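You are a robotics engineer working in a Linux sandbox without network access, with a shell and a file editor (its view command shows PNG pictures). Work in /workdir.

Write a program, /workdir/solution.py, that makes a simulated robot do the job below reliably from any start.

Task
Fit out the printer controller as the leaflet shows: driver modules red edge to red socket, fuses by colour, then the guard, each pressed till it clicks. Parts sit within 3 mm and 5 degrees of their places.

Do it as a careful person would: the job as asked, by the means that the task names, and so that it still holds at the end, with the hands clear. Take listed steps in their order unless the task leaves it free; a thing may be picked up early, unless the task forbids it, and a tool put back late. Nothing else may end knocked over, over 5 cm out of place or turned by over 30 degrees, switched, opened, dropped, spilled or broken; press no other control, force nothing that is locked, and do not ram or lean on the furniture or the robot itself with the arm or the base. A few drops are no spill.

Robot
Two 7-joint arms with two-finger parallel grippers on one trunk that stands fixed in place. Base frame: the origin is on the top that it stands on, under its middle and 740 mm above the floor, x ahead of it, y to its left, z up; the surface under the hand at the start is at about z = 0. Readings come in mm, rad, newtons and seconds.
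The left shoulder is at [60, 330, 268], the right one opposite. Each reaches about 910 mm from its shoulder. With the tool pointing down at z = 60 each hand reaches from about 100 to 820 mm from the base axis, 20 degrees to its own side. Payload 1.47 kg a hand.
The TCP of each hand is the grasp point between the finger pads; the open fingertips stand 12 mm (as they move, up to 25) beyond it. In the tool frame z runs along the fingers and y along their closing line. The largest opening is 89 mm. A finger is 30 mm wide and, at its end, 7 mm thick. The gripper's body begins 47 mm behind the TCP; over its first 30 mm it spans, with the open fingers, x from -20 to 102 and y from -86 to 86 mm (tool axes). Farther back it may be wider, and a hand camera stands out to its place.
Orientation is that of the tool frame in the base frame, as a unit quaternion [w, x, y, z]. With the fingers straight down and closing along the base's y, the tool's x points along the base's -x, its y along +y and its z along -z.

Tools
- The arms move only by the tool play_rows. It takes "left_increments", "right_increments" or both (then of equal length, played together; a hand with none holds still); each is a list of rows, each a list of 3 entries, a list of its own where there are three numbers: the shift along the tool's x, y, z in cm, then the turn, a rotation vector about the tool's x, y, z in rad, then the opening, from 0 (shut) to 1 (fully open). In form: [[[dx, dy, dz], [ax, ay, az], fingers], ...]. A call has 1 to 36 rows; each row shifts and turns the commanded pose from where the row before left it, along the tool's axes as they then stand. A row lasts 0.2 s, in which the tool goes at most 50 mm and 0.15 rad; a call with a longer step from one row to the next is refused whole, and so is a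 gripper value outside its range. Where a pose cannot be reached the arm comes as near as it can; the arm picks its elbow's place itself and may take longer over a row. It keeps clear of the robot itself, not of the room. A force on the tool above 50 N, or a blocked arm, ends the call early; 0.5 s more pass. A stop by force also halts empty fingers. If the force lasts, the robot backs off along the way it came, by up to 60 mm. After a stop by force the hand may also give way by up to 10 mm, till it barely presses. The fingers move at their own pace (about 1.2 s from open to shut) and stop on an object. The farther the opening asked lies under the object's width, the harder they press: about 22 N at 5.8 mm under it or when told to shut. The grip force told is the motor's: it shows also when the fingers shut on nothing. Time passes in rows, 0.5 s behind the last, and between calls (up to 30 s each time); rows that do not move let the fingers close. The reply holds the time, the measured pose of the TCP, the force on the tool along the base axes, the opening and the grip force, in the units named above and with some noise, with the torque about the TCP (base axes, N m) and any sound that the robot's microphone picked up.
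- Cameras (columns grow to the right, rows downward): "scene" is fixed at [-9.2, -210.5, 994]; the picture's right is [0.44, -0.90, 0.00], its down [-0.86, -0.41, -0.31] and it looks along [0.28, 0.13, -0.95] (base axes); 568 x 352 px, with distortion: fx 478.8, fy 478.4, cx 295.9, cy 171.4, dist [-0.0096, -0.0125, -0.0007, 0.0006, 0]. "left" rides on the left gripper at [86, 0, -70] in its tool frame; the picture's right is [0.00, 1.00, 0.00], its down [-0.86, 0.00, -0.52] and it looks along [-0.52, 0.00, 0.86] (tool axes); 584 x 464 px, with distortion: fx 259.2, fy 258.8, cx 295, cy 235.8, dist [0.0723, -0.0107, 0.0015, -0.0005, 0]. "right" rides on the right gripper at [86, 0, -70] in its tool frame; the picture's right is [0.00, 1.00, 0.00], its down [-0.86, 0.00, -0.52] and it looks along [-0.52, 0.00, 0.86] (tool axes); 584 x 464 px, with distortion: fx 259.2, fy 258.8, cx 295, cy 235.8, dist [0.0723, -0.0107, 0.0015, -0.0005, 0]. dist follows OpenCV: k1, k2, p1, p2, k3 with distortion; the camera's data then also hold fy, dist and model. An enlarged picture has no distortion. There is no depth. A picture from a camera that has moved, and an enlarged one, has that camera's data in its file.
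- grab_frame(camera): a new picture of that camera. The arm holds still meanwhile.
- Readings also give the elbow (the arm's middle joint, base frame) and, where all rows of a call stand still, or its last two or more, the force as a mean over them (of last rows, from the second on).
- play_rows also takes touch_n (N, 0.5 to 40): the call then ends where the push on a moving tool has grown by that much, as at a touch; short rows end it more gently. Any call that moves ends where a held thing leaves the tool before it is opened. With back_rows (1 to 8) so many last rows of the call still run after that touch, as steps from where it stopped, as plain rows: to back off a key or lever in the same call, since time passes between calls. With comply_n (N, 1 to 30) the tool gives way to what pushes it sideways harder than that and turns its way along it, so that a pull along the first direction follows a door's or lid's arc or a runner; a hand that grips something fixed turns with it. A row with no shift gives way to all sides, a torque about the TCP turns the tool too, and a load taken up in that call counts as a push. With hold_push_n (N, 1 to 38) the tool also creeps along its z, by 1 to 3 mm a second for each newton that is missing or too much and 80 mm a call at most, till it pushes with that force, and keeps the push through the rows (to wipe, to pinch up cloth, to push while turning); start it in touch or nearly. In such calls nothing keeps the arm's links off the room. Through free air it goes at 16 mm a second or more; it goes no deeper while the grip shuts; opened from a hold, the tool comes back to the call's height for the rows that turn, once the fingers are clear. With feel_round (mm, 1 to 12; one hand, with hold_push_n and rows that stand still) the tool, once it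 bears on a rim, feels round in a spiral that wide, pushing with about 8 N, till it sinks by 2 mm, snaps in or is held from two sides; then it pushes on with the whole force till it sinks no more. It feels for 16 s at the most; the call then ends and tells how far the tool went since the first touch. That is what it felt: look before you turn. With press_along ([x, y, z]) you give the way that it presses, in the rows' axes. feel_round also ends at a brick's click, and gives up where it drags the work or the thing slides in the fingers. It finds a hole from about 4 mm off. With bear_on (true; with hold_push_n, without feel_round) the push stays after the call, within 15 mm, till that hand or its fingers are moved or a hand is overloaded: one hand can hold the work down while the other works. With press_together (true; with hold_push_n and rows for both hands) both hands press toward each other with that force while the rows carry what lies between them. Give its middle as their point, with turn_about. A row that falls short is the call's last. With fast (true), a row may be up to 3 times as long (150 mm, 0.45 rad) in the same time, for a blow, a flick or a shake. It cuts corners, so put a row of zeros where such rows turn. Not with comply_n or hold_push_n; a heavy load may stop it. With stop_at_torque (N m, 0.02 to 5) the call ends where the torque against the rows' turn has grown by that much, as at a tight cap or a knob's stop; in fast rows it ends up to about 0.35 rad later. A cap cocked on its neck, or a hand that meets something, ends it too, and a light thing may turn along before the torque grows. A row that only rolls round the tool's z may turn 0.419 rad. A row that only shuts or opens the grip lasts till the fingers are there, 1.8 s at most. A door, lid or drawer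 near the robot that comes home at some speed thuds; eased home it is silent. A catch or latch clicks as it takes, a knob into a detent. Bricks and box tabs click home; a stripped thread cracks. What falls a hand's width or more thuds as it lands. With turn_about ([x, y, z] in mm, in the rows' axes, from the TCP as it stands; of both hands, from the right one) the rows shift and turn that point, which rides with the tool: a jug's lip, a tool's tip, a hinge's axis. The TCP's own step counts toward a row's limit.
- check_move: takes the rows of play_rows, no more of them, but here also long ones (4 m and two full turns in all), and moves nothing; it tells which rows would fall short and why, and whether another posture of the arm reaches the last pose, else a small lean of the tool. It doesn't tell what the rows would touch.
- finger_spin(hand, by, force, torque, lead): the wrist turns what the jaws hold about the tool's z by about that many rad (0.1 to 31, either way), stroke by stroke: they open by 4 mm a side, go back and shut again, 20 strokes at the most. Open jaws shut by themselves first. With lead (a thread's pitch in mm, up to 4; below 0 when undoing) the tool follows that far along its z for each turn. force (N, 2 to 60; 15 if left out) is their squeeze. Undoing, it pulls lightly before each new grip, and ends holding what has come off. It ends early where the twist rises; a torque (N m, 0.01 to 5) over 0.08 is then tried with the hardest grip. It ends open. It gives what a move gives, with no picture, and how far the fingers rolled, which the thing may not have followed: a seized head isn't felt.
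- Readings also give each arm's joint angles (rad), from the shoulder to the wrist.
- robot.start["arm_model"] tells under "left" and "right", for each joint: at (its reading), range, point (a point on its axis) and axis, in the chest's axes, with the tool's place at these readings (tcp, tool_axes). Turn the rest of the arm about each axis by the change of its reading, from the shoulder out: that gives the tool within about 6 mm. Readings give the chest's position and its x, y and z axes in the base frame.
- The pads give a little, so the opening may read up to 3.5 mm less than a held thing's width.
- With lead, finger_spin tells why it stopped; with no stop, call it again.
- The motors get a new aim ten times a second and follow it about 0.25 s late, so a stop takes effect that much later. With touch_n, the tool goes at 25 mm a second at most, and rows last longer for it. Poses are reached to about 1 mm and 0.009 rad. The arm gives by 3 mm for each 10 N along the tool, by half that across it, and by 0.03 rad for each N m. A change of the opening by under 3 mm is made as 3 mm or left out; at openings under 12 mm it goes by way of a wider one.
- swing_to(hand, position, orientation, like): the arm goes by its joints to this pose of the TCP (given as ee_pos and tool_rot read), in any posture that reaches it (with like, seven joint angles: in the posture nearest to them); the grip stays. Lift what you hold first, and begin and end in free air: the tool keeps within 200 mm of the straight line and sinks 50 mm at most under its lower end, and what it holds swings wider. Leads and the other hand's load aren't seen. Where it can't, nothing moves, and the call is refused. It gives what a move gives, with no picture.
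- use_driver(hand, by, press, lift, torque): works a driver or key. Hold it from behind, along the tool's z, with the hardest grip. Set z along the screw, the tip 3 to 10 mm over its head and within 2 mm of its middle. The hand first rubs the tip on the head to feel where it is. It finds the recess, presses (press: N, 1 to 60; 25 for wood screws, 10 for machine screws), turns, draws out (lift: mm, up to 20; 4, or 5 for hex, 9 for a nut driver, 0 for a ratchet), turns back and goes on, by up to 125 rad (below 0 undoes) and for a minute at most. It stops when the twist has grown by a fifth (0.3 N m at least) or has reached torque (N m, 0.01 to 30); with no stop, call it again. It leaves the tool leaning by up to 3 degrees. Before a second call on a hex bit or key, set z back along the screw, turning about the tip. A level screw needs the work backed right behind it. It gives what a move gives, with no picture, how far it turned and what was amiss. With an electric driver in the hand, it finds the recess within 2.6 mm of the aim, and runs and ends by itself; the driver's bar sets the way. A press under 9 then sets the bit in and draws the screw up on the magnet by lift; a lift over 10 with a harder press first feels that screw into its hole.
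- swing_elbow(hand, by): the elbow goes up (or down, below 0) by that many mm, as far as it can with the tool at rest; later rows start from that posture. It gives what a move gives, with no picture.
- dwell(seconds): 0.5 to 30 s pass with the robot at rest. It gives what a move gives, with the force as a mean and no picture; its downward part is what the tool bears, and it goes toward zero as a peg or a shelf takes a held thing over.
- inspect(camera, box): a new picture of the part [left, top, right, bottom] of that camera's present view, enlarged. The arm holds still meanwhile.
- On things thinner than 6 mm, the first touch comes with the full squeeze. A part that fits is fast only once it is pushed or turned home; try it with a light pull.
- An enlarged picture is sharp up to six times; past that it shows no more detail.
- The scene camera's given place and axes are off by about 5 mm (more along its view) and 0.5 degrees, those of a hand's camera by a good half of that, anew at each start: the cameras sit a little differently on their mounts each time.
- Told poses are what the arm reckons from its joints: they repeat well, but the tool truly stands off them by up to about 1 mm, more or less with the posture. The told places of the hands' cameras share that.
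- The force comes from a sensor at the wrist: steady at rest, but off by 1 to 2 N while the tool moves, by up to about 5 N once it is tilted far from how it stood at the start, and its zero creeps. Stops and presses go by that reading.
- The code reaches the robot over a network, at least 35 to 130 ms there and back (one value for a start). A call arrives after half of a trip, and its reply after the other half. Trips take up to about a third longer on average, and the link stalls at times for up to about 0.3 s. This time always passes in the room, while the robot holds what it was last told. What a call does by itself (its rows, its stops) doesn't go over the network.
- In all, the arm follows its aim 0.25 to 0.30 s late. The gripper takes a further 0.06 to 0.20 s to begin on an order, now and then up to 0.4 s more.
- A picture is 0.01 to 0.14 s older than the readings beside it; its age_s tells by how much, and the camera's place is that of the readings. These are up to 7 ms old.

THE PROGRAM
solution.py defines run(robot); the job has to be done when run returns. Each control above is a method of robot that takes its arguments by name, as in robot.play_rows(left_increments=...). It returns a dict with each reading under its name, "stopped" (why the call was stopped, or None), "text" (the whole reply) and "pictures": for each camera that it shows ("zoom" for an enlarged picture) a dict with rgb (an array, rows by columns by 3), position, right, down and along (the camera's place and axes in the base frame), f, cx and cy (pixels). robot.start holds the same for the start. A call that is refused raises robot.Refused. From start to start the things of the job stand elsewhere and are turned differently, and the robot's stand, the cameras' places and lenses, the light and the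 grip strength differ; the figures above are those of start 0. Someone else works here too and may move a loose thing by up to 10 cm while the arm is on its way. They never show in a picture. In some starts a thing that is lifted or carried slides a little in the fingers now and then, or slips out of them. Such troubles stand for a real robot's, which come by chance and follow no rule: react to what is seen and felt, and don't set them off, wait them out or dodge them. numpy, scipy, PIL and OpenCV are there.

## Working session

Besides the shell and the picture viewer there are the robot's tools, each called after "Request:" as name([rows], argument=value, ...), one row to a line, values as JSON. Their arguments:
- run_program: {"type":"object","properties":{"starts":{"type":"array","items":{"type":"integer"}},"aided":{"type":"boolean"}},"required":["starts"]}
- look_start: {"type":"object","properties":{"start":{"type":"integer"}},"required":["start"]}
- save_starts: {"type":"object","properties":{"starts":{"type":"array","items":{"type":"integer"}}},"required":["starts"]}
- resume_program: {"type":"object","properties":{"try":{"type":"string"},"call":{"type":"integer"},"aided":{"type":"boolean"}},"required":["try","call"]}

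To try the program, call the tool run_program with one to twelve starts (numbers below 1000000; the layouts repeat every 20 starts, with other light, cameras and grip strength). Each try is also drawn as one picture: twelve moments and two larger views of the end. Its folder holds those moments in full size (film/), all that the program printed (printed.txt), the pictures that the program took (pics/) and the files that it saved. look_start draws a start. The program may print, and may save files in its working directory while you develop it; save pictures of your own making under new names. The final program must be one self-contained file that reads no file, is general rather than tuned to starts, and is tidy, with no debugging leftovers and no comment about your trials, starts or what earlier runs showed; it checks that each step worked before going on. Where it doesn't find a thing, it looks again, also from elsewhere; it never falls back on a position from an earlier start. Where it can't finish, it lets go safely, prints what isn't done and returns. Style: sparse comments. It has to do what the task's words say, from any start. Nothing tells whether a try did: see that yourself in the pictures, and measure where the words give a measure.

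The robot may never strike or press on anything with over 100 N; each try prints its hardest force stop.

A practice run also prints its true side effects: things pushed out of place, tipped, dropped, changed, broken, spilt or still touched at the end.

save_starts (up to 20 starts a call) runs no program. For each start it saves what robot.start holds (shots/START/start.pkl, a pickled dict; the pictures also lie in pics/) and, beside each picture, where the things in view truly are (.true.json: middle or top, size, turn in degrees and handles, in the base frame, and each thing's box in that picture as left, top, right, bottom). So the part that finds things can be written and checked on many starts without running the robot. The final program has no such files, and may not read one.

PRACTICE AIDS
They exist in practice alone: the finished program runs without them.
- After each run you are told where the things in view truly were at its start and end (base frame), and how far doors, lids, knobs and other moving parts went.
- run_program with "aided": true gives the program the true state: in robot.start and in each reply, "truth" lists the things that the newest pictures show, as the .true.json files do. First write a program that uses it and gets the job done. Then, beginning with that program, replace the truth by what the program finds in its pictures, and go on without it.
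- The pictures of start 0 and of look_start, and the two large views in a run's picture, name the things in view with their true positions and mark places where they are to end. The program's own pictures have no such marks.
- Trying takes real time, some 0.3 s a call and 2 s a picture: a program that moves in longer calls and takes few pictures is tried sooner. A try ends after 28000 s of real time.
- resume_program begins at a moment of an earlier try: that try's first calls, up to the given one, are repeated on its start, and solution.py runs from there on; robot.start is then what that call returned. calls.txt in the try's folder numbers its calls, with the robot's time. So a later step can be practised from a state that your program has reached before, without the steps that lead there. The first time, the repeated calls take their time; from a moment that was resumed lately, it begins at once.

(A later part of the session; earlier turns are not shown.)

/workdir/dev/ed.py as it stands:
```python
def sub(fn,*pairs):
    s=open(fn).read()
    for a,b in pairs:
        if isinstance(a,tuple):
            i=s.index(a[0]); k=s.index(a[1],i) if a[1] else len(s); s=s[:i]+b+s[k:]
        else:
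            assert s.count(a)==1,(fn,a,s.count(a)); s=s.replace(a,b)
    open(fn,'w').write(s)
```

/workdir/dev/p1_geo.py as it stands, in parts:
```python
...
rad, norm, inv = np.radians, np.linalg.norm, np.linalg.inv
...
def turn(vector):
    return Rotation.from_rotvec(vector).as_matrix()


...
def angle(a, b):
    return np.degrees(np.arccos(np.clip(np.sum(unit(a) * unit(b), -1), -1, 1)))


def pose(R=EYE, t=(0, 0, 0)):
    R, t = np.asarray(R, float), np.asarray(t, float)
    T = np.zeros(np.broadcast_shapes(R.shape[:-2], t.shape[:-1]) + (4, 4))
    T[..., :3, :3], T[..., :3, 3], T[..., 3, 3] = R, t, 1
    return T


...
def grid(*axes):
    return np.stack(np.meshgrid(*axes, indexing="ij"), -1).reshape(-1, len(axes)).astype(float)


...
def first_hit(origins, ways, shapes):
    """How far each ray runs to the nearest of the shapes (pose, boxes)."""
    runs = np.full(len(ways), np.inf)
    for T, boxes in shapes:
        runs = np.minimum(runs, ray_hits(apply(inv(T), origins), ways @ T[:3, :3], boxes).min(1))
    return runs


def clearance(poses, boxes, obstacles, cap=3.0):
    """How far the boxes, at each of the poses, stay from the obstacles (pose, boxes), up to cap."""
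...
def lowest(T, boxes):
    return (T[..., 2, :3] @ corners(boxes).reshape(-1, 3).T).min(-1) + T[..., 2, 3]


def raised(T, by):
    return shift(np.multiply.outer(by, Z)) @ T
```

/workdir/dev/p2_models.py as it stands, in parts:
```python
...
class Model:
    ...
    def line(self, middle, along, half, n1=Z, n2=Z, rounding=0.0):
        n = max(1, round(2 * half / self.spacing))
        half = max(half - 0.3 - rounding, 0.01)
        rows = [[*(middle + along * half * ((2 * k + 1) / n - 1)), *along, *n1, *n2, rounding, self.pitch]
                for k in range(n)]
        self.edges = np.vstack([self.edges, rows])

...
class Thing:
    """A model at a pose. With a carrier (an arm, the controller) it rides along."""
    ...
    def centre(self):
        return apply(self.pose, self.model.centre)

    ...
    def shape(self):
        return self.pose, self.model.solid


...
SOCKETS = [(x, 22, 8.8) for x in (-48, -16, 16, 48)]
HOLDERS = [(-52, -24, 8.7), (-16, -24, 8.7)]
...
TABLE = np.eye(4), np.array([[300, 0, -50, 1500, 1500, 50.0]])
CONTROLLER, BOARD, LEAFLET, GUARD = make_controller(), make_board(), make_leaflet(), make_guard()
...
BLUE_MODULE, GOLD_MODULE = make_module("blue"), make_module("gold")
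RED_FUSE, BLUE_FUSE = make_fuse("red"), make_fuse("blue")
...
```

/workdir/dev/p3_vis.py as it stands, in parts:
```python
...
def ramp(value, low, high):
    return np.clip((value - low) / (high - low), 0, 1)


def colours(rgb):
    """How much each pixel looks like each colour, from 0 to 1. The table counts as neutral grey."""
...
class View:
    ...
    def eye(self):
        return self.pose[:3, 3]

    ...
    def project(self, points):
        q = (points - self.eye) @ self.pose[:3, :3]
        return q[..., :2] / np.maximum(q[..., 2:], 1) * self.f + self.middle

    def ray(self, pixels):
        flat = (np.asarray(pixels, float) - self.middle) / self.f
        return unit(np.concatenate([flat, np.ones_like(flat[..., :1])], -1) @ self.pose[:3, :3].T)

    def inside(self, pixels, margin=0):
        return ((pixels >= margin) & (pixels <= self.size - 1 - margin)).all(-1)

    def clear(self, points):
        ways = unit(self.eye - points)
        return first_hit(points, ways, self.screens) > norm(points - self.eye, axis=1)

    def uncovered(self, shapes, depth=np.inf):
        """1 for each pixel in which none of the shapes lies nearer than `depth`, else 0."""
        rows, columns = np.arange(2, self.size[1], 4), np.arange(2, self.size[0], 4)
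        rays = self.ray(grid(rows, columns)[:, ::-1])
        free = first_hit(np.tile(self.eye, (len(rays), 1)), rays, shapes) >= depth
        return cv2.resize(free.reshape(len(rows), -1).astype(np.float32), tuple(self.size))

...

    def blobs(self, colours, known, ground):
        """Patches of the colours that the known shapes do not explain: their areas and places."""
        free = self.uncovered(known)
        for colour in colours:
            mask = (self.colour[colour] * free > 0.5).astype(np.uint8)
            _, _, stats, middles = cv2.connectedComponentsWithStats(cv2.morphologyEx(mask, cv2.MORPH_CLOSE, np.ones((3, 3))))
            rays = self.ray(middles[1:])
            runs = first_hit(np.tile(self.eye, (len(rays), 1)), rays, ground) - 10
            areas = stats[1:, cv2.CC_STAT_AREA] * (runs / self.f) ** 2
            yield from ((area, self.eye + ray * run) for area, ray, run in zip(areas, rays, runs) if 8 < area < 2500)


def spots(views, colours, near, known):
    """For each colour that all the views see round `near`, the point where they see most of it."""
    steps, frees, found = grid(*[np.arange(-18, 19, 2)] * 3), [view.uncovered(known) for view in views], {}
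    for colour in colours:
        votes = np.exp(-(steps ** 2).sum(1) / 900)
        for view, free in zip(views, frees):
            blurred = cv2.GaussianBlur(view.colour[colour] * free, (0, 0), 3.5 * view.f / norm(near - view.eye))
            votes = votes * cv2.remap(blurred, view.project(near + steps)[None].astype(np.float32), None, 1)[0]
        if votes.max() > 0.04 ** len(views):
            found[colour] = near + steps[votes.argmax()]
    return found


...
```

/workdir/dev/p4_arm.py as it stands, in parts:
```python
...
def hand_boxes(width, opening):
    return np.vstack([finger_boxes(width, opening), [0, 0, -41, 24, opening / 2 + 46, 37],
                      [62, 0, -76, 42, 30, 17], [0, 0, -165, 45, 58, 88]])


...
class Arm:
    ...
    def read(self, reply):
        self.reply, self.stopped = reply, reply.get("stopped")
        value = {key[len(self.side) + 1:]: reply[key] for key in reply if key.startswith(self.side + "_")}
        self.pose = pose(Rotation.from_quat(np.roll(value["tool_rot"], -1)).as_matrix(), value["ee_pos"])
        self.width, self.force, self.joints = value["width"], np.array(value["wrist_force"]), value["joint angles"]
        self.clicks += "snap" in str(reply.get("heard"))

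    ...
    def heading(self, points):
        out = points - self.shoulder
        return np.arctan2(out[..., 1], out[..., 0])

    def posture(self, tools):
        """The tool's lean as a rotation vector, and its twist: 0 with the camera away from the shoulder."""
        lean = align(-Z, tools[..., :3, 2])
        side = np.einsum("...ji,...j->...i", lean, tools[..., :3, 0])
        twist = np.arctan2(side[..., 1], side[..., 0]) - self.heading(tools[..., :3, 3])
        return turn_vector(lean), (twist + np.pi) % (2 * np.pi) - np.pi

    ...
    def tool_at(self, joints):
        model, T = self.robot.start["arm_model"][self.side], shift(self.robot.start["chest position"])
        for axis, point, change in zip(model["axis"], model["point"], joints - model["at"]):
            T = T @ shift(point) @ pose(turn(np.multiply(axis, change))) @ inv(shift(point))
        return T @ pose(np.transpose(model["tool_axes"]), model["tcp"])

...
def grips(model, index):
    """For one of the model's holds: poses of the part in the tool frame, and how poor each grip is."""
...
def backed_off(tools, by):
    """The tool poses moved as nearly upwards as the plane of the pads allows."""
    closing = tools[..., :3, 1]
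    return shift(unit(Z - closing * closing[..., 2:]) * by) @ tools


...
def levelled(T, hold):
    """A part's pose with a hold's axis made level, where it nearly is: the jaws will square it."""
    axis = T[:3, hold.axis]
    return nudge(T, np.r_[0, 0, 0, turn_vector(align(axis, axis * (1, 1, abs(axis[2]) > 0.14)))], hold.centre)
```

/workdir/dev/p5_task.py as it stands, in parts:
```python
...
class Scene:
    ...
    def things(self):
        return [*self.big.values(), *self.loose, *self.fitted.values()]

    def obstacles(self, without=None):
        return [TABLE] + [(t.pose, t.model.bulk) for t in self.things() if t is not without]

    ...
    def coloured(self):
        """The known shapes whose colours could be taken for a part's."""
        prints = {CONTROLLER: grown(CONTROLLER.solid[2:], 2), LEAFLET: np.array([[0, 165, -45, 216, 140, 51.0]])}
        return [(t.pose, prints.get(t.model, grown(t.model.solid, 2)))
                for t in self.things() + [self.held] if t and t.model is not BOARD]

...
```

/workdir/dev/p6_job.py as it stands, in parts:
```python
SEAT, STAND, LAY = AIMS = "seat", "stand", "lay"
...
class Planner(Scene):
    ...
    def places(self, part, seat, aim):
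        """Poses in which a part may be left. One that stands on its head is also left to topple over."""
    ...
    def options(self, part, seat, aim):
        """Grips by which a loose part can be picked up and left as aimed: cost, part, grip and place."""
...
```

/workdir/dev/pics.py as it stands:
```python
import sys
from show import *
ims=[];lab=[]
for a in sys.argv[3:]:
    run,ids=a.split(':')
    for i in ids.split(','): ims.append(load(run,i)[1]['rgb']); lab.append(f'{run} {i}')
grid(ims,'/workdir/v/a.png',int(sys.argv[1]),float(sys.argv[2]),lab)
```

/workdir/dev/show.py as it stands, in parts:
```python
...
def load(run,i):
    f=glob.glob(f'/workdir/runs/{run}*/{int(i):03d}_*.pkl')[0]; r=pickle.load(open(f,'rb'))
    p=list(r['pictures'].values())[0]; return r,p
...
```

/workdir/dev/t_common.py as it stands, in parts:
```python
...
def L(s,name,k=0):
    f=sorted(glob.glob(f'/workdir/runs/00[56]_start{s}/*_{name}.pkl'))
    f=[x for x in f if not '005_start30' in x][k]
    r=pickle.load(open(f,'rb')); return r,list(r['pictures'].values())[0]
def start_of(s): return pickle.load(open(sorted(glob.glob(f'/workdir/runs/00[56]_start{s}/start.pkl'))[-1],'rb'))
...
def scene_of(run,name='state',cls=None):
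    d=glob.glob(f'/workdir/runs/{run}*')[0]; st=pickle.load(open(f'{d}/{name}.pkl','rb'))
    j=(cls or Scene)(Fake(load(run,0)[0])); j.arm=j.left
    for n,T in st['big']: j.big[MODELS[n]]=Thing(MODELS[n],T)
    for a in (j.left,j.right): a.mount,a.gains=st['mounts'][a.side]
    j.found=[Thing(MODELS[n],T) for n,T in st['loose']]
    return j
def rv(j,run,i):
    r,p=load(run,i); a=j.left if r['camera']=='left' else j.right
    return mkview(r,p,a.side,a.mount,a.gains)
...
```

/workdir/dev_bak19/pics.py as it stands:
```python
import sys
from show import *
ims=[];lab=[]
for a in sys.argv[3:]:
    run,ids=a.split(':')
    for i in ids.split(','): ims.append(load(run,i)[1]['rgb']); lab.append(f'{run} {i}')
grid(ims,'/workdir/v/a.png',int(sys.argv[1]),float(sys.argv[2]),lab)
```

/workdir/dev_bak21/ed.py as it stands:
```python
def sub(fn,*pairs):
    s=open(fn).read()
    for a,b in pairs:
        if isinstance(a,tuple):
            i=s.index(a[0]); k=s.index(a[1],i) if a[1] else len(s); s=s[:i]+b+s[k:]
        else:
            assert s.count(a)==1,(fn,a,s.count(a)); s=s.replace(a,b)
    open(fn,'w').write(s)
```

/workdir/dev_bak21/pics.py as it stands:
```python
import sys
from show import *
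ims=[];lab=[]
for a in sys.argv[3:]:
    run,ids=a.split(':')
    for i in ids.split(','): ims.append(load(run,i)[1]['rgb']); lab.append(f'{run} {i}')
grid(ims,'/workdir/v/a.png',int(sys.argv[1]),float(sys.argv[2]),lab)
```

```bash
cd /workdir/runs/026_start30; echo "heading:       -240  -210  -180  -150  -120   -90   -60   -30     0    30    60    90   120"; cat map.txt
```

```text
heading:       -240  -210  -180  -150  -120   -90   -60   -30     0    30    60    90   120
park True [ 229.3 -659.4  339.6] [-0.53 -0.42 -0.45  2.08 -0.18  1.44 -1.4 ] [-15.9, -312.1, 555.0]
w20 z 75 b20  136o  143o  164b  171b  143o  150o  143o  143o  143o  143o  150o  150o  185o
w20 z 75 b55  171o  171o  171o  171o  171o  171o  178o  185o  171o  171o  171o  171o  171o
w20 z140 b20  143o  171o  199o  171o  150o  143o  136o  157o  157o  143o  143o  150o  164o
w20 z140 b55  178o  178o  178o  206o  227o  178o  185o  185o  178o  185o  185o  178o  178o
w88 z 75 b20  150b  143o  164b  171b  143o  150o  150o  143o  143o  143o  150o  150o  185o
w88 z 75 b55  171o  171o  171o  171o  171o  171o  178o  185o  171o  171o  171o  171o  171o
w88 z140 b20  143o  171o  199o  171o  150o  143o  143o  157o  157o  143o  143o  150o  164o
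w88 z140 b55  178o  178o  178o  206o  227o  178o  185o  185o  178o  185o  185o  178o  178o
side True [  59.4 -699.1  340.2] [-0.77 -0.48 -0.62  2.08 -0.27  1.47 -1.31] [-30.0, -284.9, 547.9]
w20 z 75 b20  157o  157o  164o  171b  157o  171o  157o  157o  157o  157o  164o  164o  192o
w20 z 75 b55  178o  178o  171o  171o  178o  171o  171o  178o  171o  171o  178o  171o  178o
w20 z140 b20  164o  178o  213o  185o  171o  164o  164o  171o  171o  171o  164o  164o  171o
w20 z140 b55  178o  178o  178o  185o  220o  199o  192o  192o  178o  185o  185o  185o  178o
back True [-170.8 -638.6  340. ] [-1.08 -0.56 -0.85  2.02 -0.41  1.51 -1.19] [-33.1, -238.1, 535.1]
w20 z 75 b20  171o  171o  171o  171o  171o  178o  178o  171o  171o  171o  171o  171o  199o
w20 z 75 b55  171o  178o  178o  178o  178o  178o  178o  178o  178o  178o  178o  178o  178o
w20 z140 b20  178o  178o  220o  220o  178o  178o  178o  178o  185o  185o  171o  178o  185o
w20 z140 b55  178o  178o  178o  178o  206o  199o  178o  192o  185o  178o  178o  178o  178o
far False [-170.8 -638.6  340. ] [-1.08 -0.56 -0.85  2.02 -0.41  1.51 -1.19] [-33.1, -238.1, 535.1]
w20 z 75 b20  171o  171o  171o  171o  171o  178o  178o  171o  171o  171o  171o  171o  199o
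w20 z 75 b55  171o  178o  178o  178o  178o  178o  178o  178o  178o  178o  178o  178o  178o
w20 z140 b20  178o  178o  220o  220o  178o  178o  178o  178o  185o  185o  171o  178o  185o
w20 z140 b55  178o  178o  178o  178o  206o  199o  178o  192o  185o  178o  178o  178o  178o
front True [ 599.3 -640.1  330. ] [-0.51  0.6  -0.02  0.92  0.01  1.62 -0.  ] [241.0, -433.1, 481.0]
w20 z 75 b20  185o  185o  185o  185o  185o  185o  185o  185o  185o  185o  185o  185o  199o
w20 z 75 b55  171o  171o  171o  171o  171o  171o  178o  178o  171o  171o  171o  171o  171o
w20 z140 b20  185o  185o  185o  185o  185o  185o  192o  185o  185o  185o  185o  185o  192o
w20 z140 b55  178o  185o  178o  206o  220o  178o  178o  192o  185o  185o  185o  178o  178o
```

```bash
cd /workdir/runs/024_start30; ls plan*; cd /workdir/dev; cat > t_opt.py <<'E'
from t_common import *
run=sys.argv[1]
for n in sys.argv[2:]:
    j=scene_of(run,'plan'+n,Job); j.loose=j.found
    st=pickle.load(open(glob.glob(f'/workdir/runs/{run}*')[0]+f'/plan{n}.pkl','rb'))
    for p in j.loose:
        if norm(p.centre[:2]-(390,280))>50: continue
        R=p.pose[:3,:3]
        print(n,p.model.name,p.centre.round(1),'tilt',angle(R[:,2],Z).round(),'x.z',R[2,0].round(2),'heading',np.degrees(np.arctan2(R[1,2],R[0,2])-j.arm.heading(p.centre)).round(),'low',lowest(p.pose,p.model.solid).round(1))
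        for aim in AIMS:
            o=sorted(x[0] for x in j.options(p,SOCKETS[3],aim)); print('   ',aim,len(o),np.round(o[:3],2))
E
python3 t_opt.py 024_start30 $(ls /workdir/runs/024_start30/plan* | sed 's/.*plan//; s/.pkl//' | sort -n | sed -n 8,16p)
```

```text
plan111.pkl
plan116.pkl
plan121.pkl
plan126.pkl
plan131.pkl
plan136.pkl
plan141.pkl
plan146.pkl
plan151.pkl
plan156.pkl
plan161.pkl
plan166.pkl
plan171.pkl
plan176.pkl
plan181.pkl
plan186.pkl
plan22.pkl
plan27.pkl
plan41.pkl
plan47.pkl
plan52.pkl
plan57.pkl
plan75.pkl
plan85.pkl
plan90.pkl
plan95.pkl
85 blue module [421.2 247.6   9.4] tilt 102.0 x.z -0.0 heading 154.0 low 0.6
    seat 0 []
    stand 20 [2.69 2.69 2.74]
    lay 2848 [0.81 0.81 0.82]
90 blue module [390.3 295.5   9.2] tilt 102.0 x.z 0.0 heading 99.0 low 0.4
    seat 0 []
    stand 20 [2.17 2.17 2.18]
    lay 2800 [0.8  0.8  0.82]
95 blue module [390.4 285.3  16.6] tilt 0.0 x.z -0.0 heading 18.0 low -0.0
    seat 506 [0.25 0.28 0.28]
    stand 7040 [0.2  0.2  0.22]
    lay 88 [1.38 1.38 1.41]
116 gold module [390.2 275.3   7.6] tilt 97.0 x.z 0.99 heading -78.0 low 0.7
    seat 0 []
    stand 0 []
    lay 3104 [0.73 0.73 0.74]
121 gold module [391.2 275.1   7.4] tilt 97.0 x.z 0.99 heading -78.0 low 0.5
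    seat 0 []
    stand 0 []
    lay 3056 [0.73 0.73 0.74]
126 gold module [390.3 276.7   8. ] tilt 97.0 x.z 0.99 heading -78.0 low 1.0
    seat 0 []
    stand 0 []
    lay 3168 [0.73 0.73 0.74]
131 gold module [388.9 277.4   7.4] tilt 100.0 x.z 0.99 heading -80.0 low 0.4
    seat 0 []
    stand 0 []
    lay 2928 [0.83 0.83 0.83]
136 gold module [387.  274.    7.5] tilt 98.0 x.z 0.99 heading -97.0 low 0.6
    seat 0 []
    stand 24 [1.49 1.49 1.51]
    lay 3068 [0.73 0.73 0.74]
```

```bash
cd /workdir/dev; cat > t_opt2.py <<'E'
from t_common import *
run=sys.argv[1]
for n in sys.argv[2:]:
    j=scene_of(run,'plan'+n,Job); j.loose=j.found
    print([(t.model.name,t.centre.round().tolist()) for t in j.things()])
    for part in j.loose:
        if norm(part.centre[:2]-(390,280))>50: continue
        model=part.model; obstacles=j.obstacles(part); places=j.places(part,SOCKETS[3],STAND)
        print(part.pose.round(3))
        for index,hold in enumerate(model.holds):
            poses,costs=grips(model,index); width=hold.size[hold.axis]; hand=hand_boxes(width,width+4.5)
            puts=places[:,None]@inv(poses)
            ok=((puts[...,2,2]<-np.cos(rad(62)))&(lowest(puts,hand[:4])>0)).any(0)
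            poses=poses[ok]; picks=levelled(part.pose,hold)@inv(poses)
            lean,twist=j.arm.posture(picks); lean=np.degrees(norm(lean,axis=-1)); a=(lean<62)&(np.abs(twist)<rad(155))
            g1=j.arm.clearance(picks[a],hand,obstacles); g2=j.arm.clearance(picks[a],hand,[(part.pose,hold.keep_off)]) if len(hold.keep_off) else g1*0+3
            g3=j.arm.clearance(backed_off(picks[a],2.5),hand,obstacles+[(part.pose,hold.keep_off)])
            g4=j.arm.clearance(backed_off(picks[a],10),hand,obstacles+[(part.pose,hold.keep_off)])
            print(n,index,len(poses),a.sum(),(g1>0).sum(),(g2>0).sum(),((g1>0)&(g2>0)).sum(),((g1>0)&(g2>0)&(g3>.8)).sum(),((g1>0)&(g2>0)&(g3>.8)&(g4>.8)).sum(),np.sort(np.minimum(g1,g2))[-3:].round(2))
E
python3 t_opt2.py 024_start30 116 136
```

```text
[('controller', [203.0, -172.0, 40.0]), ('leaflet', [378.0, -179.0, 0.0]), ('board', [241.0, 14.0, 9.0]), ('red fuse', [333.0, -53.0, 3.0]), ('blue fuse', [335.0, 3.0, 3.0]), ('gold module', [390.0, 275.0, 8.0])]
[[  0.006  -0.999   0.051 389.623]
 [ -0.129  -0.051  -0.99  285.758]
 [  0.992  -0.     -0.129   9.012]
 [  0.      0.      0.      1.   ]]
116 0 6042 0 0 0 0 0 0 []
116 1 2492 0 0 0 0 0 0 []
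116 2 5958 882 16 202 0 0 0 [-1.66 -1.66 -0.94]
116 3 2466 384 0 384 0 0 0 [-1.88 -1.28 -1.28]
116 4 0 0 0 0 0 0 0 []
[('controller', [203.0, -172.0, 40.0]), ('leaflet', [378.0, -179.0, 0.0]), ('board', [241.0, 14.0, 9.0]), ('red fuse', [333.0, -53.0, 3.0]), ('blue fuse', [335.0, 3.0, 3.0]), ('gold module', [387.0, 274.0, 8.0])]
[[ -0.031  -0.959  -0.28  389.993]
 [ -0.128   0.282  -0.951 284.065]
 [  0.991   0.006  -0.131   8.937]
 [  0.      0.      0.      1.   ]]
136 0 6042 0 0 0 0 0 0 []
136 1 2492 0 0 0 0 0 0 []
136 2 5958 882 25 202 2 2 2 [-0.21  0.19  0.54]
136 3 2466 384 0 384 0 0 0 [-1.99 -1.4  -1.4 ]
136 4 0 0 0 0 0 0 0 []
```

```bash
cd /workdir/dev; cat > t_opt3.py <<'E'
from t_common import *
j=scene_of('024_start30','plan116',Job); j.loose=[]
hs=list(range(-180,180,15))
print('      ',' '.join(f'{h:4d}' for h in hs))
for model,seat in ((GOLD_MODULE,SOCKETS[3]),(RED_FUSE,HOLDERS[0])):
  for R in turn(model.rests)[::2]:
    for dz in (0,0.7):
        row=[]
        for h in hs:
            middle=np.array([390,285,0.])
            T=pose(turn(Z*(j.arm.heading(middle)+rad(h)-np.arctan2(R[1,2],R[0,2])))@R,middle); T=raised(T,dz-lowest(T,model.solid))
            p=Thing(model,T); j.loose=[p]
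            o=[x[0] for x in j.options(p,seat,STAND)]
            row.append(f'{min(o):4.1f}' if o else '  - ')
        print(model.name[:4],dz,' '.join(row),flush=True)
E
time python3 t_opt3.py
```

```text
       -180 -165 -150 -135 -120 -105  -90  -75  -60  -45  -30  -15    0   15   30   45   60   75   90  105  120  135  150  165
gold 0  1.9  1.9  1.9  1.5  1.5  1.5  1.6   -    -    -   1.6   -    -    -   1.6  1.6  1.5  1.5  1.5  1.5  1.5  1.5  1.9  1.9
gold 0.7  1.9  1.9  1.9  1.5  1.5  1.5  1.5   -    -    -   1.6   -    -    -   1.6  1.6  1.5  1.5  1.5  1.5  1.5  1.5  1.9  1.9
gold 0   -    -   2.8  2.3  2.3  2.2  2.2  2.2  2.2  2.2  2.2  2.2  2.2  2.2  2.2  2.2  2.2  2.2  2.2  2.2  2.3  2.3  2.8   - 
gold 0.7   -    -   2.7  2.2  2.2  2.1  2.1  2.1  2.1  2.1  2.1  2.1  2.1  2.1  2.1  2.1  2.1  2.1  2.1  2.1  2.2  2.2  2.7   - 
red  0  2.4  2.4  2.4  2.0  2.0  2.0  2.0  2.0  2.1  2.1  2.2   -    -    -   2.2  2.1  2.1  2.0  2.0  2.0  2.0  2.0  2.4  2.4
red  0.7  2.1  2.1  2.1  1.7  1.7  1.8  1.8  1.8  1.9  1.9  1.9   -    -    -   1.9  1.9  1.8  1.8  1.8  1.8  1.7  1.7  2.1  2.1
real	1m27.972s
user	2m51.053s
sys	0m0.259s
```

```bash
cd /workdir/runs/024_start30; awk '/z#187/{s=1} s' log.txt | grep -v check: | sed -E 's/ el=.*//' | head -60 | cut -c1-150; cd /workdir/dev; cat t_blobs.py
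```

```text
> check_held z#187
   track gold module 0.85 d=[-0.04  0.11  0.09] 0.4deg zoom#187
< check_held 1s G [ 0.1  0.1 23.1] turned 0.3
< pick 19s 
< take 32s 
> deliver z#188
[983] l 27  t=1775.8 p=[389.6, 284.9, 95.3] w=4.5/0 F=[-0.3, 0.7, -0.8]
!!! TROUBLE in deliver: the left arm was stopped: stopped in row 16 (left hand): the held thing left the tool; the commanded pose is now the measured 
> recover z#188
[984] l 4  t=1777.4 p=[389.9, 285.0, 95.5] w=9.1/0 F=[-0.1, 0.3, -1.1]
[985] l 7  t=1779.4 p=[389.4, 284.6, 120.2] w=9.1/0 F=[-0.1, 0.5, -0.9]
[986] l 6  t=1781.2 p=[389.1, 284.7, 150.3] w=9.1/0 F=[0.1, 0.4, -1.0]
< recover 5s 
> use z#188
< use 0s 
> take z#188
> survey z#188
[988] l 27  t=1787.2 p=[269.2, -0.3, 330.1] w=9.1/0 F=[0.0, 0.4, -1.3]
   locate controller 0.71 23 [ 203. -173.   39.] zoom#189
   locate leaflet 0.92 75 [ 378. -180.    0.] zoom#189
   locate board 0.78 124 [240.  14.   9.] zoom#189
[992] l 11  t=1799.3 p=[308.7, -66.2, 123.6] w=88.5/0 F=[0.0, -0.1, -0.8]
[995] l 19  t=1803.8 p=[349.1, -70.8, 225.3] w=88.5/0 F=[-0.2, 0.1, -0.9]
[996] l 23 {'touch_n': 5} t=1809.0 p=[348.9, -71.0, 124.8] w=88.5/0 F=[-0.3, 0.4, -0.7]
   find red fuse 2 [333. -53.   5.] 0.91 221 tilt 87 zoom#191
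[999] l 21  t=1815.2 p=[310.7, -12.1, 124.5] w=88.5/0 F=[0.3, 0.1, -0.6]
[1002] l 19  t=1819.8 p=[350.4, -13.8, 226.0] w=88.5/0 F=[0.2, 0.3, -0.7]
[1003] l 23 {'touch_n': 5} t=1825.0 p=[352.4, -15.0, 123.3] w=88.5/0 F=[0.0, 0.3, -0.7]
   find blue fuse 2 [334.   2.   5.] 0.88 211 tilt 87 zoom#193
[1006] l 14  t=1829.9 p=[330.6, 249.0, 329.4] w=88.5/0 F=[0.0, 0.0, -1.2]
[1010] l 19  t=1834.8 p=[330.5, -160.4, 328.8] w=88.5/0 F=[-0.1, 0.3, -0.5]
[1023] l 19  t=1840.2 p=[77.7, 59.4, 119.5] w=88.5/0 F=[0.1, 0.0, -0.8]
[1027] l 11  t=1843.3 p=[75.6, 37.8, 119.7] w=88.5/0 F=[0.1, 0.3, -0.8]
[1031] l 19  t=1848.0 p=[66.7, 71.5, 119.5] w=88.5/0 F=[-0.1, -0.3, -0.7]
[1034] l 19  t=1852.8 p=[399.0, 60.0, 329.9] w=88.5/0 F=[0.1, 0.1, -0.9]
[1038] l 27  t=1859.3 p=[238.9, 180.1, 329.2] w=88.5/0 F=[0.0, 0.0, -0.7]
< survey 99s 
< take 99s 
> secure z#205
> is_home z#205
[1044] l 26  t=1865.9 p=[171.6, -168.3, 174.0] w=88.5/0 F=[0.2, 0.1, -1.1]
   refit controller 0.93 d=[-0.48  0.17  0.17] 0.1deg zoom#205
[1050] l 11  t=1869.1 p=[161.8, -159.1, 173.2] w=88.5/0 F=[0.1, 0.3, -0.7]
   refit controller 0.85 d=[-0.03 -0.07 -0.13] 0.3deg zoom#206
   track gold module 0.33 d=[-1.1   0.19 -6.34] 4.1deg zoom#206
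[1054] l 27  t=1876.1 p=[194.1, -143.6, 173.0] w=88.5/0 F=[-0.1, 0.2, -0.7]
   refit controller 0.94 d=[ 0.58  0.06 -0.25] 0.2deg zoom#207
   track gold module 0.26 d=[ -1.    -0.16 -10.47] 5.8deg zoom#207
[1057] l 19  t=1881.2 p=[203.5, -105.6, 172.9] w=88.5/0 F=[0.2, 0.4, -0.9]
   refit controller 0.94 d=[-0.12 -0.09  0.13] 0.2deg zoom#208
   track gold module 0.20 d=[ 0.08 -0.11  0.04] 1.4deg zoom#208
!!! TROUBLE in is_home: the gold module is not in its seat z#208
> recover z#209
[1059] l 4  t=1883.5 p=[203.5, -105.6, 172.9] w=88.5/0 F=[0.2, 0.2, -0.8]
< recover 2s 
> use z#209
< use 0s 
> take z#209
> survey z#209
[1061] l 35  t=1891.2 p=[271.7, 0.5, 330.4] w=88.5/0 F=[0.3, 0.2, -0.9]
from t_common import *
for run in sys.argv[1:]:
    d=glob.glob(f'/workdir/runs/{run}*')[0]
    name=sorted(glob.glob(d+'/trouble*.pkl'),key=os.path.getmtime)[0].split('/')[-1][:-4]
    j=scene_of(run,name)
    import re
    ks=[int(m[1]) for l in open(d+'/log.txt') if (m:=re.search(r'locate board.*zoom#(\d+)',l))]
    views=[rv(j,run,i) for i in (ks[1]-1,ks[1])]
    ground=[TABLE,j.big[BOARD].shape,j.big[CONTROLLER].shape]
    b=sorted([b for v in views for b in v.blobs(['blue','gold','red'],j.coloured(),ground)],key=lambda b:-b[0])
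    print(run,[(int(a),p[:2].round().astype(int).tolist()) for a,p in b])
```

```bash
cd /workdir/dev; python3 pics.py 3 0.9 024_start30:194,195,201,202,203,204; python3 - <<'E'
exec(open('/workdir/dev/t_common.py').read())
run='024_start30'; j=scene_of(run,'trouble209'); j.loose=j.found
ground=[TABLE,j.big[BOARD].shape,j.big[CONTROLLER].shape]
for i in (188,189,194,195,196,197,201,202,203,204):
    v=rv(j,run,i); p=v.project(np.array([510,226,12.]))
    print(i,v.eye.round(),v.size,p.round(),[(int(a),q[:2].round().astype(int).tolist()) for a,q in v.blobs(['blue','gold','red'],j.coloured(),ground)],[(t['centre'],t['tilt']) for t in load(run,i)[0]['truth'] if 'gold' in t['name']])
E
```

```text
188 [185.  -7. 402.] [584 462] [349. 479.] [] [([510.0, 226.0, 12.0], 180)]
189 [185.  -7. 402.] [584 462] [683. 496.] [(80, [181, -191]), (27, [212, -199]), (8, [219, -219]), (8, [243, -205]), (12, [251, -228]), (13, [254, -215])] [([510.0, 226.0, 12.0], 180)]
194 [413. 228. 401.] [584 462] [ 397. -143.] [] [([510.0, 226.0, 12.0], 180)]
195 [413. 228. 401.] [584 462] [ 79. -57.] [] [([510.0, 226.0, 12.0], 180)]
196 [ 374. -233.  401.] [584 462] [  2. 375.] [(16, [234, -202]), (44, [202, -193])] [([510.0, 226.0, 12.0], 180)]
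197 [ 374. -233.  401.] [584 462] [-63. 414.] [(49, [202, -193]), (57, [169, -186]), (11, [-5, 12])] [([510.0, 226.0, 12.0], 180)]
201 [449. 129. 402.] [584 462] [369. -98.] [] [([510.0, 226.0, 12.0], 180)]
202 [449. 129. 402.] [584 462] [ 161. -326.] [(8, [243, -206]), (12, [204, -260])] [([510.0, 226.0, 12.0], 180)]
203 [187. 113. 401.] [584 462] [  2. 351.] [] [([510.0, 226.0, 12.0], 180)]
204 [187. 113. 401.] [584 462] [257. 400.] [] [([510.0, 226.0, 12.0], 180)]
```

View /workdir/v/a.png

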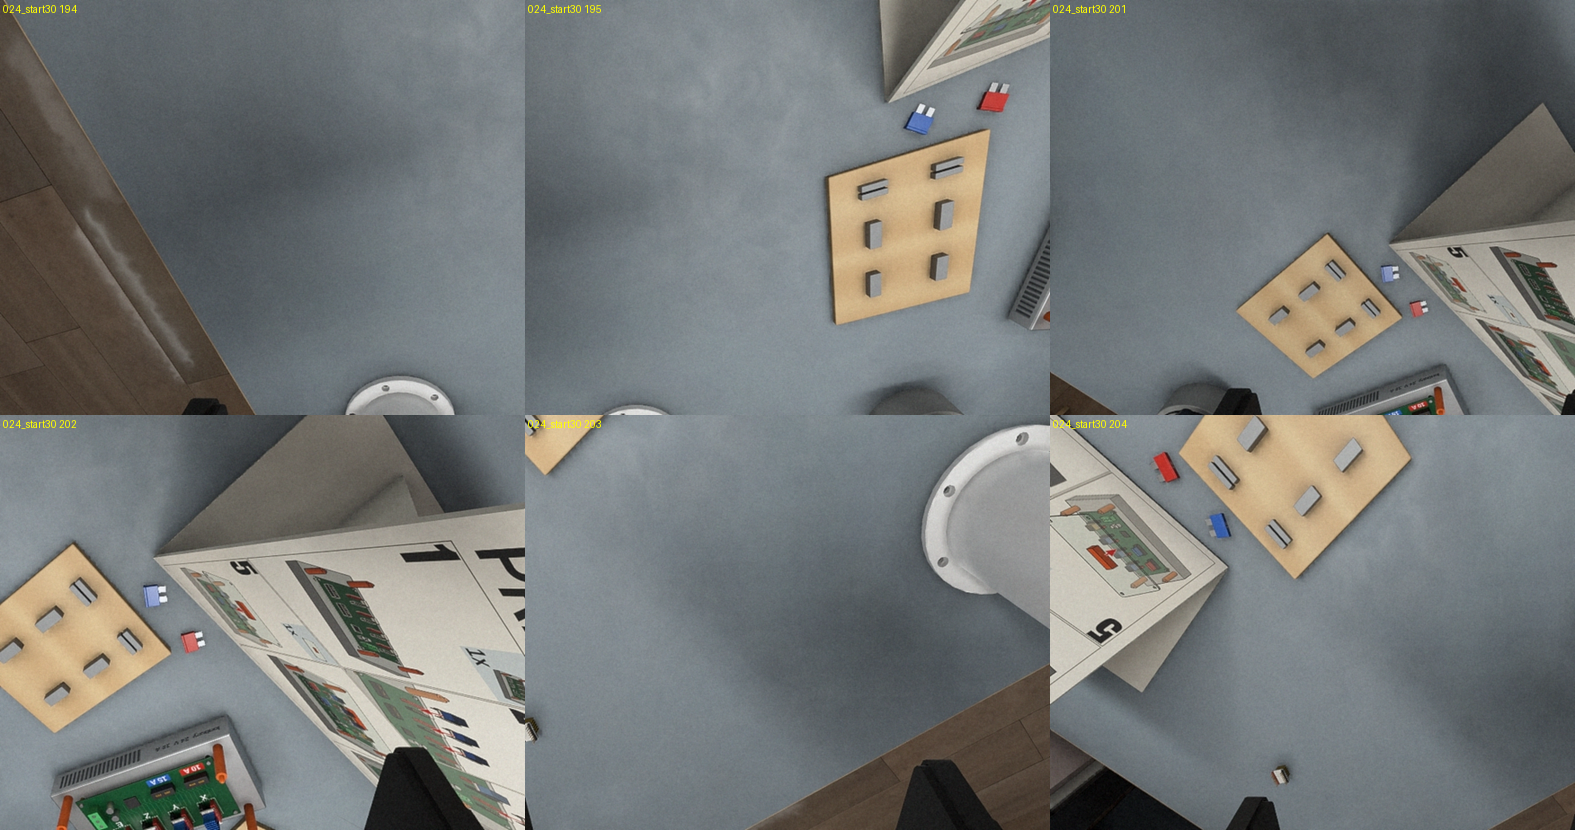

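```bash
cd /workdir/dev; cat > t_cover.py <<'E'
from t_common import *
import re
def ortho(run,ids,name):
    j=scene_of(run,name)
    xs,ys=np.arange(900,-150,-3.),np.arange(800,-800,-3.)
    P=grid(xs,ys,[0]); acc=np.zeros((len(P),3)); n=np.zeros(len(P))
    for i in ids:
        v=rv(j,run,i); p=v.project(P); ok=v.inside(p,2)&(((P-v.eye)@v.pose[:3,2])>10); ok[ok]=v.clear(P[ok])
        acc[ok]+=v.rgb[p[ok,1].astype(int),p[ok,0].astype(int)]; n[ok]+=1
    im=(acc/np.maximum(n,1)[:,None]).reshape(len(xs),len(ys),3).clip(0,255).astype(np.uint8).copy()
    for x in range(0,900,200): cv2.line(im,(0,int((900-x)/3)),(12,int((900-x)/3)),(255,255,0)); cv2.putText(im,str(x),(14,int((900-x)/3)+4),0,.35,(255,255,0))
    for y in range(-600,800,200): cv2.line(im,(int((800-y)/3),0),(int((800-y)/3),12),(255,255,0)); cv2.putText(im,str(y),(int((800-y)/3)-10,24),0,.35,(255,255,0))
    return im
ims=[ortho('024_start30',[0,1,188,189,194,195,196,197,201,202,203,204],'trouble209')]
import json
for s in (0,3,6,9,11,13,16,18):
    st=pickle.load(open(f'/workdir/shots/{s}/start.pkl','rb'))
    xs,ys=np.arange(900,-150,-3.),np.arange(800,-800,-3.)
    P=grid(xs,ys,[0]); im=np.zeros((len(P),3),np.uint8)
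    for c in ('right','left','scene'):
        p=st['pictures'][c]; R=np.c_[p['right'],p['down'],p['along']]; q=(P-p['position'])@R; uv=q[:,:2]/np.maximum(q[:,2:],1)*p['f']+(p['cx'],p['cy'])
        h,w=p['rgb'].shape[:2]; ok=(uv>=0).all(1)&(uv[:,0]<w-1)&(uv[:,1]<h-1)&(q[:,2]>1); im[ok]=p['rgb'][uv[ok,1].astype(int),uv[ok,0].astype(int)]
    im=im.reshape(len(xs),len(ys),3).copy()
    for x in range(0,900,200): cv2.line(im,(0,int((900-x)/3)),(12,int((900-x)/3)),(255,255,0)); cv2.putText(im,str(x),(14,int((900-x)/3)+4),0,.35,(255,255,0))
    for y in range(-600,800,200): cv2.line(im,(int((800-y)/3),0),(int((800-y)/3),12),(255,255,0)); cv2.putText(im,str(y),(int((800-y)/3)-10,24),0,.35,(255,255,0))
    ims.append(im)
mosaic(ims,'/workdir/v/a.png',3,1.0,[str(k) for k in ('30',0,3,6,9,11,13,16,18)])
E
python3 t_cover.py
```

```text
(no output)
```

View /workdir/v/a.png

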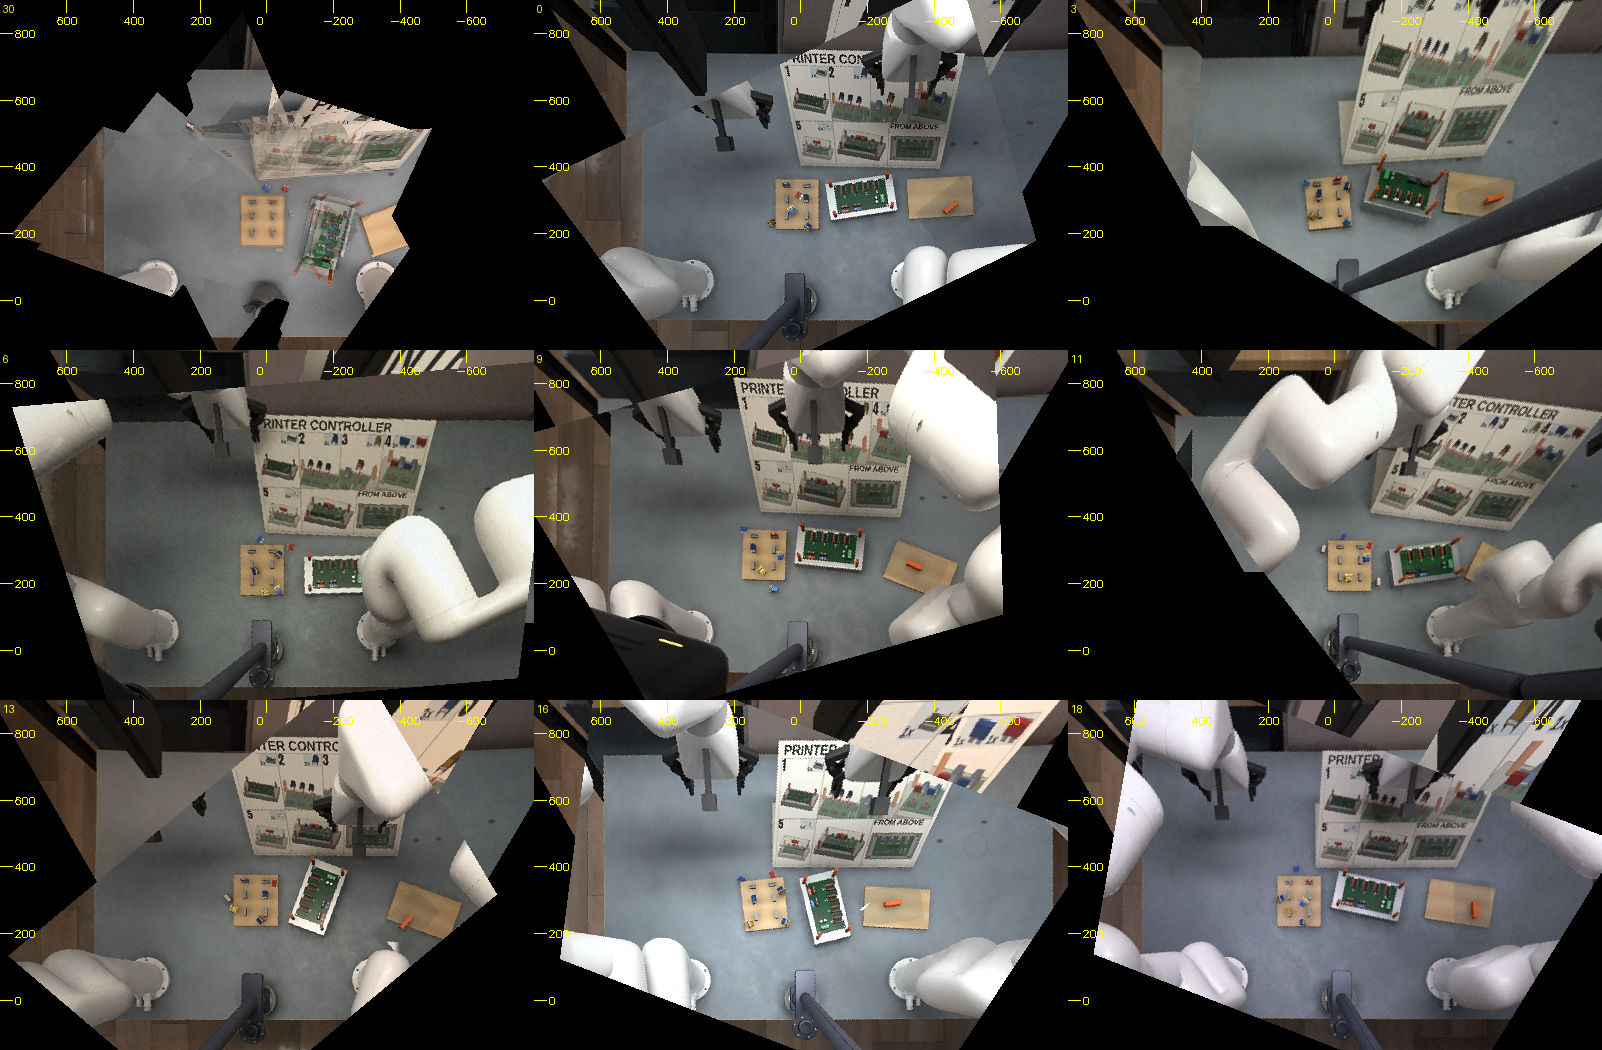

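```bash
cd /workdir/dev; cp -r /workdir/dev /workdir/dev_bak24; python3 - <<'E'
from ed import sub
sub('p3_vis.py',
(("    def blobs(self","def spots("),'''    def contrast(self):
        """How much each pixel stands out from plain surroundings."""
        around = cv2.medianBlur(self.rgb.clip(0, 255).astype(np.uint8), 61).astype(np.float32)
        return colours(around)["plain"] * ramp(np.abs(self.rgb - around).max(2) / (around.max(2) + 10), 0.25, 0.45)

    def blobs(self, colours, known, ground):
        """Areas and places of the patches that the known shapes do not explain: of these colours, or of any."""
        free = self.uncovered(known)
        masks, least, gap = ([self.colour[name] for name in colours], 8, 3) if colours else ([self.contrast()], 90, 7)
        for mask in masks:
            mask = cv2.morphologyEx((mask * free > 0.5).astype(np.uint8), cv2.MORPH_CLOSE, np.ones((gap, gap)))
            _, _, stats, middles = cv2.connectedComponentsWithStats(mask)
            rays = self.ray(middles[1:])
            runs = first_hit(np.tile(self.eye, (len(rays), 1)), rays, ground) - 10
            areas = stats[1:, cv2.CC_STAT_AREA] * (runs / self.f) ** 2
            yield from (blob for blob in zip(areas, self.eye + rays * runs[:, None]) if least < blob[0] < 2500)


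'''))
E
cat > t_speck.py <<'E'
from t_common import *
import re
for run in sys.argv[1:]:
    d=glob.glob(f'/workdir/runs/{run}*')[0]
    j=scene_of(run,'state'); 
    files=sorted(glob.glob(d+'/*_zoom.pkl')); out=[]
    first=None
    for i in range(len(files)):
        r=pickle.load(open(files[i],'rb'))
        if r['camera']!='left' or r['left_ee_pos'][2]<320: continue
        if len(out)>=int(os.environ.get('N',14)) and '30' not in run: break
        v=rv(j,run,i); ground=[TABLE,j.big[BOARD].shape,j.big[CONTROLLER].shape]
        tr=np.array([t['centre'] for t in r['truth'] if 'fuse' in t['name'] or 'driver' in t['name']]+[[0,0,-999]])
        b=[(int(a),p.round().astype(int).tolist()[:2],'T' if norm(tr-p,axis=1).min()<15 else '') for a,p in v.blobs([],[t.shape for t in j.big.values()],ground)]
        out.append(b)
        if i<215: print(run,i,[x for x in b if not x[2]],'true:',[x[0] for x in b if x[2]])
E
python3 t_speck.py 024_start30 024_start21 024_start28 | cut -c1-260
```

```text
024_start30 0 [(264, [425, 40], '')] true: [856, 898, 677, 253, 244]
024_start30 1 [(2202, [195, -294], ''), (402, [248, -123], ''), (114, [375, -366], ''), (103, [364, -65], ''), (138, [373, -170], ''), (342, [384, -297], ''), (187, [403, 37], '')] true: [850, 712, 254, 258]
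024_start30 6 [(92, [365, -77], ''), (170, [403, 37], ''), (114, [479, 48], '')] true: [861, 900, 731, 256, 244]
024_start30 7 [(2118, [198, -294], ''), (264, [256, -124], ''), (115, [376, -366], ''), (107, [365, -77], ''), (193, [401, 36], ''), (179, [375, -191], ''), (205, [386, -318], '')] true: [868, 727, 254, 244]
024_start30 8 [(103, [358, 524], ''), (142, [349, 543], ''), (102, [317, 543], ''), (127, [220, 522], ''), (137, [213, 542], ''), (1749, [103, 322], ''), (111, [137, 542], '')] true: []
024_start30 9 [(294, [368, -58], ''), (210, [363, 26], ''), (161, [299, 84], ''), (906, [175, 89], ''), (475, [113, 316], '')] true: [896, 703, 1103, 1024]
024_start30 29 [(110, [363, -71], ''), (660, [483, 60], '')] true: [868, 886, 704, 257, 244, 736]
024_start30 30 [(2095, [197, -294], ''), (110, [175, -106], ''), (112, [375, -366], ''), (847, [373, -173], ''), (562, [435, -422], ''), (163, [474, 60], '')] true: [873, 709, 253, 241]
024_start30 62 [(112, [362, -53], '')] true: [871, 711, 259, 242]
024_start30 63 [(2118, [198, -293], ''), (133, [276, -129], ''), (117, [375, -366], ''), (787, [374, -190], ''), (591, [432, -419], '')] true: [706, 257, 241]
024_start30 66 [(101, [364, -78], '')] true: [874, 722, 253, 242]
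024_start30 67 [(2097, [199, -293], ''), (117, [375, -366], ''), (806, [374, -190], ''), (532, [433, -420], '')] true: [730, 257, 249]
024_start30 77 [(119, [363, -71], ''), (696, [485, 68], '')] true: [886, 269, 249, 685]
024_start30 78 [(2065, [198, -292], ''), (385, [241, -121], ''), (113, [374, -365], ''), (897, [374, -195], ''), (571, [432, -420], ''), (172, [475, 69], '')] true: [254, 248]
024_start30 101 [(98, [362, -48], '')] true: [897, 256, 248]
024_start30 102 [(2107, [198, -293], ''), (443, [234, -119], ''), (117, [375, -366], ''), (818, [374, -185], ''), (608, [436, -423], '')] true: [257, 246]
024_start30 107 [(156, [349, 542], ''), (182, [225, 542], ''), (1689, [102, 320], ''), (114, [137, 539], '')] true: []
024_start30 108 [(446, [368, -59], ''), (189, [361, 16], ''), (116, [301, 84], ''), (112, [226, 83], ''), (498, [112, 314], '')] true: [909, 710, 640]
024_start30 188 [(96, [358, -3], ''), (106, [364, -79], ''), (583, [483, 59], '')] true: [259, 244]
024_start30 189 [(2108, [197, -294], ''), (147, [249, -123], ''), (117, [375, -366], ''), (1328, [392, -261], ''), (157, [474, 57], '')] true: [255, 261]
024_start30 194 [(119, [359, 522], ''), (172, [349, 540], ''), (98, [236, 485], ''), (122, [245, 540], ''), (100, [217, 519], ''), (1971, [104, 321], ''), (353, [140, 537], '')] true: []
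024_start30 195 [(325, [368, -63], ''), (174, [361, 18], ''), (402, [115, 313], '')] true: [899, 686]
024_start30 196 [(1199, [398, 203], ''), (821, [-1, 33], ''), (94, [428, 261], ''), (166, [436, 307], '')] true: [299, 296]
024_start30 197 [(914, [255, -305], ''), (173, [-103, -235], ''), (1443, [396, 186], ''), (167, [57, 5], ''), (193, [426, 231], ''), (155, [-78, -11], '')] true: [298, 290]
024_start30 201 [(333, [542, 39], ''), (236, [379, -202], ''), (120, [-105, 162], ''), (262, [-107, 88], ''), (118, [387, -296], '')] true: [302, 281]
024_start30 202 [(139, [368, -59], ''), (361, [380, -209], ''), (429, [225, -273], ''), (154, [255, -298], '')] true: [302, 289]
024_start30 203 [(1336, [83, 298], ''), (444, [224, 545], ''), (181, [612, 309], ''), (347, [233, 613], '')] true: [342]
024_start30 204 [(142, [368, -114], ''), (158, [364, -71], ''), (129, [192, 81], ''), (111, [281, 81], ''), (410, [533, 40], ''), (116, [694, 55], ''), (1753, [590, 246], ''), (407, [689, 195], ''), (184, [338, 487], '')] true: [649, 455, 521]
024_start30 209 [] true: [256, 258]
024_start30 210 [(2103, [199, -293], ''), (169, [191, -109], ''), (340, [257, -125], ''), (120, [375, -366], ''), (724, [375, -191], ''), (532, [430, -418], '')] true: [254, 253]
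024_start21 0 [(452, [265, -90], '')] true: [523, 386, 247]
024_start21 1 [(1897, [213, -301], ''), (443, [265, -90], ''), (437, [442, -330], '')] true: [530, 257]
024_start21 6 [(516, [265, -90], '')] true: [525, 393, 260]
024_start21 7 [(1909, [214, -299], ''), (632, [254, -91], ''), (97, [380, -143], ''), (323, [431, -322], '')] true: [512, 261]
024_start21 109 [(510, [263, -90], '')] true: [386, 272]
024_start21 110 [(1878, [213, -300], ''), (569, [251, -91], ''), (112, [379, -134], ''), (93, [390, -265], ''), (303, [435, -325], '')] true: []
024_start21 118 [(483, [263, -90], '')] true: [377, 278]
024_start21 119 [(1897, [214, -300], ''), (585, [253, -91], ''), (122, [379, -132], ''), (123, [392, -273], ''), (270, [433, -323], '')] true: []
024_start21 142 [(513, [266, -90], '')] true: [396, 245]
024_start21 143 [(1864, [214, -299], ''), (580, [258, -90], ''), (113, [379, -134], ''), (93, [391, -268], ''), (254, [432, -322], '')] true: []
024_start21 160 [(540, [265, -90], '')] true: [383, 297]
024_start21 161 [(1853, [214, -299], ''), (92, [175, -95], ''), (668, [254, -90], ''), (112, [379, -125], ''), (104, [390, -262], ''), (225, [427, -320], '')] true: []
024_start21 186 [(528, [265, -90], '')] true: [375]
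024_start21 187 [(1873, [214, -299], ''), (644, [256, -91], ''), (104, [378, -122], ''), (112, [390, -262], ''), (249, [427, -320], '')] true: []
024_start28 0 [(402, [424, -35], ''), (123, [434, 434], '')] true: [579, 236]
024_start28 1 [(1269, [420, -162], ''), (639, [453, -386], ''), (97, [424, -415], '')] true: [591, 657, 241]
024_start28 5 [(366, [424, -34], ''), (208, [454, 435], '')] true: [581, 234]
024_start28 6 [(1715, [428, -216], ''), (105, [425, -414], '')] true: [632, 581, 235]
024_start28 31 [(459, [424, -24], ''), (214, [455, 434], ''), (295, [491, 93], '')] true: [576, 238]
024_start28 32 [(113, [233, -310], ''), (2215, [427, -223], ''), (97, [423, -414], '')] true: [624, 580, 239]
024_start28 44 [(406, [424, -28], ''), (231, [454, 436], ''), (232, [492, 94], '')] true: [574, 236]
024_start28 45 [(1244, [420, -161], ''), (463, [454, -386], ''), (104, [424, -413], '')] true: [678, 580, 237]
024_start28 125 [(381, [424, -33], ''), (227, [453, 435], ''), (188, [493, 89], '')] true: []
024_start28 126 [(1757, [427, -210], ''), (104, [424, -414], '')] true: []
024_start28 130 [(379, [424, -39], ''), (227, [455, 435], ''), (122, [494, 92], '')] true: []
024_start28 131 [(1634, [429, -223], ''), (107, [425, -415], '')] true: []
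024_start28 135 [(416, [424, -38], ''), (236, [456, 436], ''), (322, [494, 89], '')] true: []
024_start28 136 [(1311, [420, -165], ''), (453, [456, -388], ''), (102, [424, -413], '')] true: []
```

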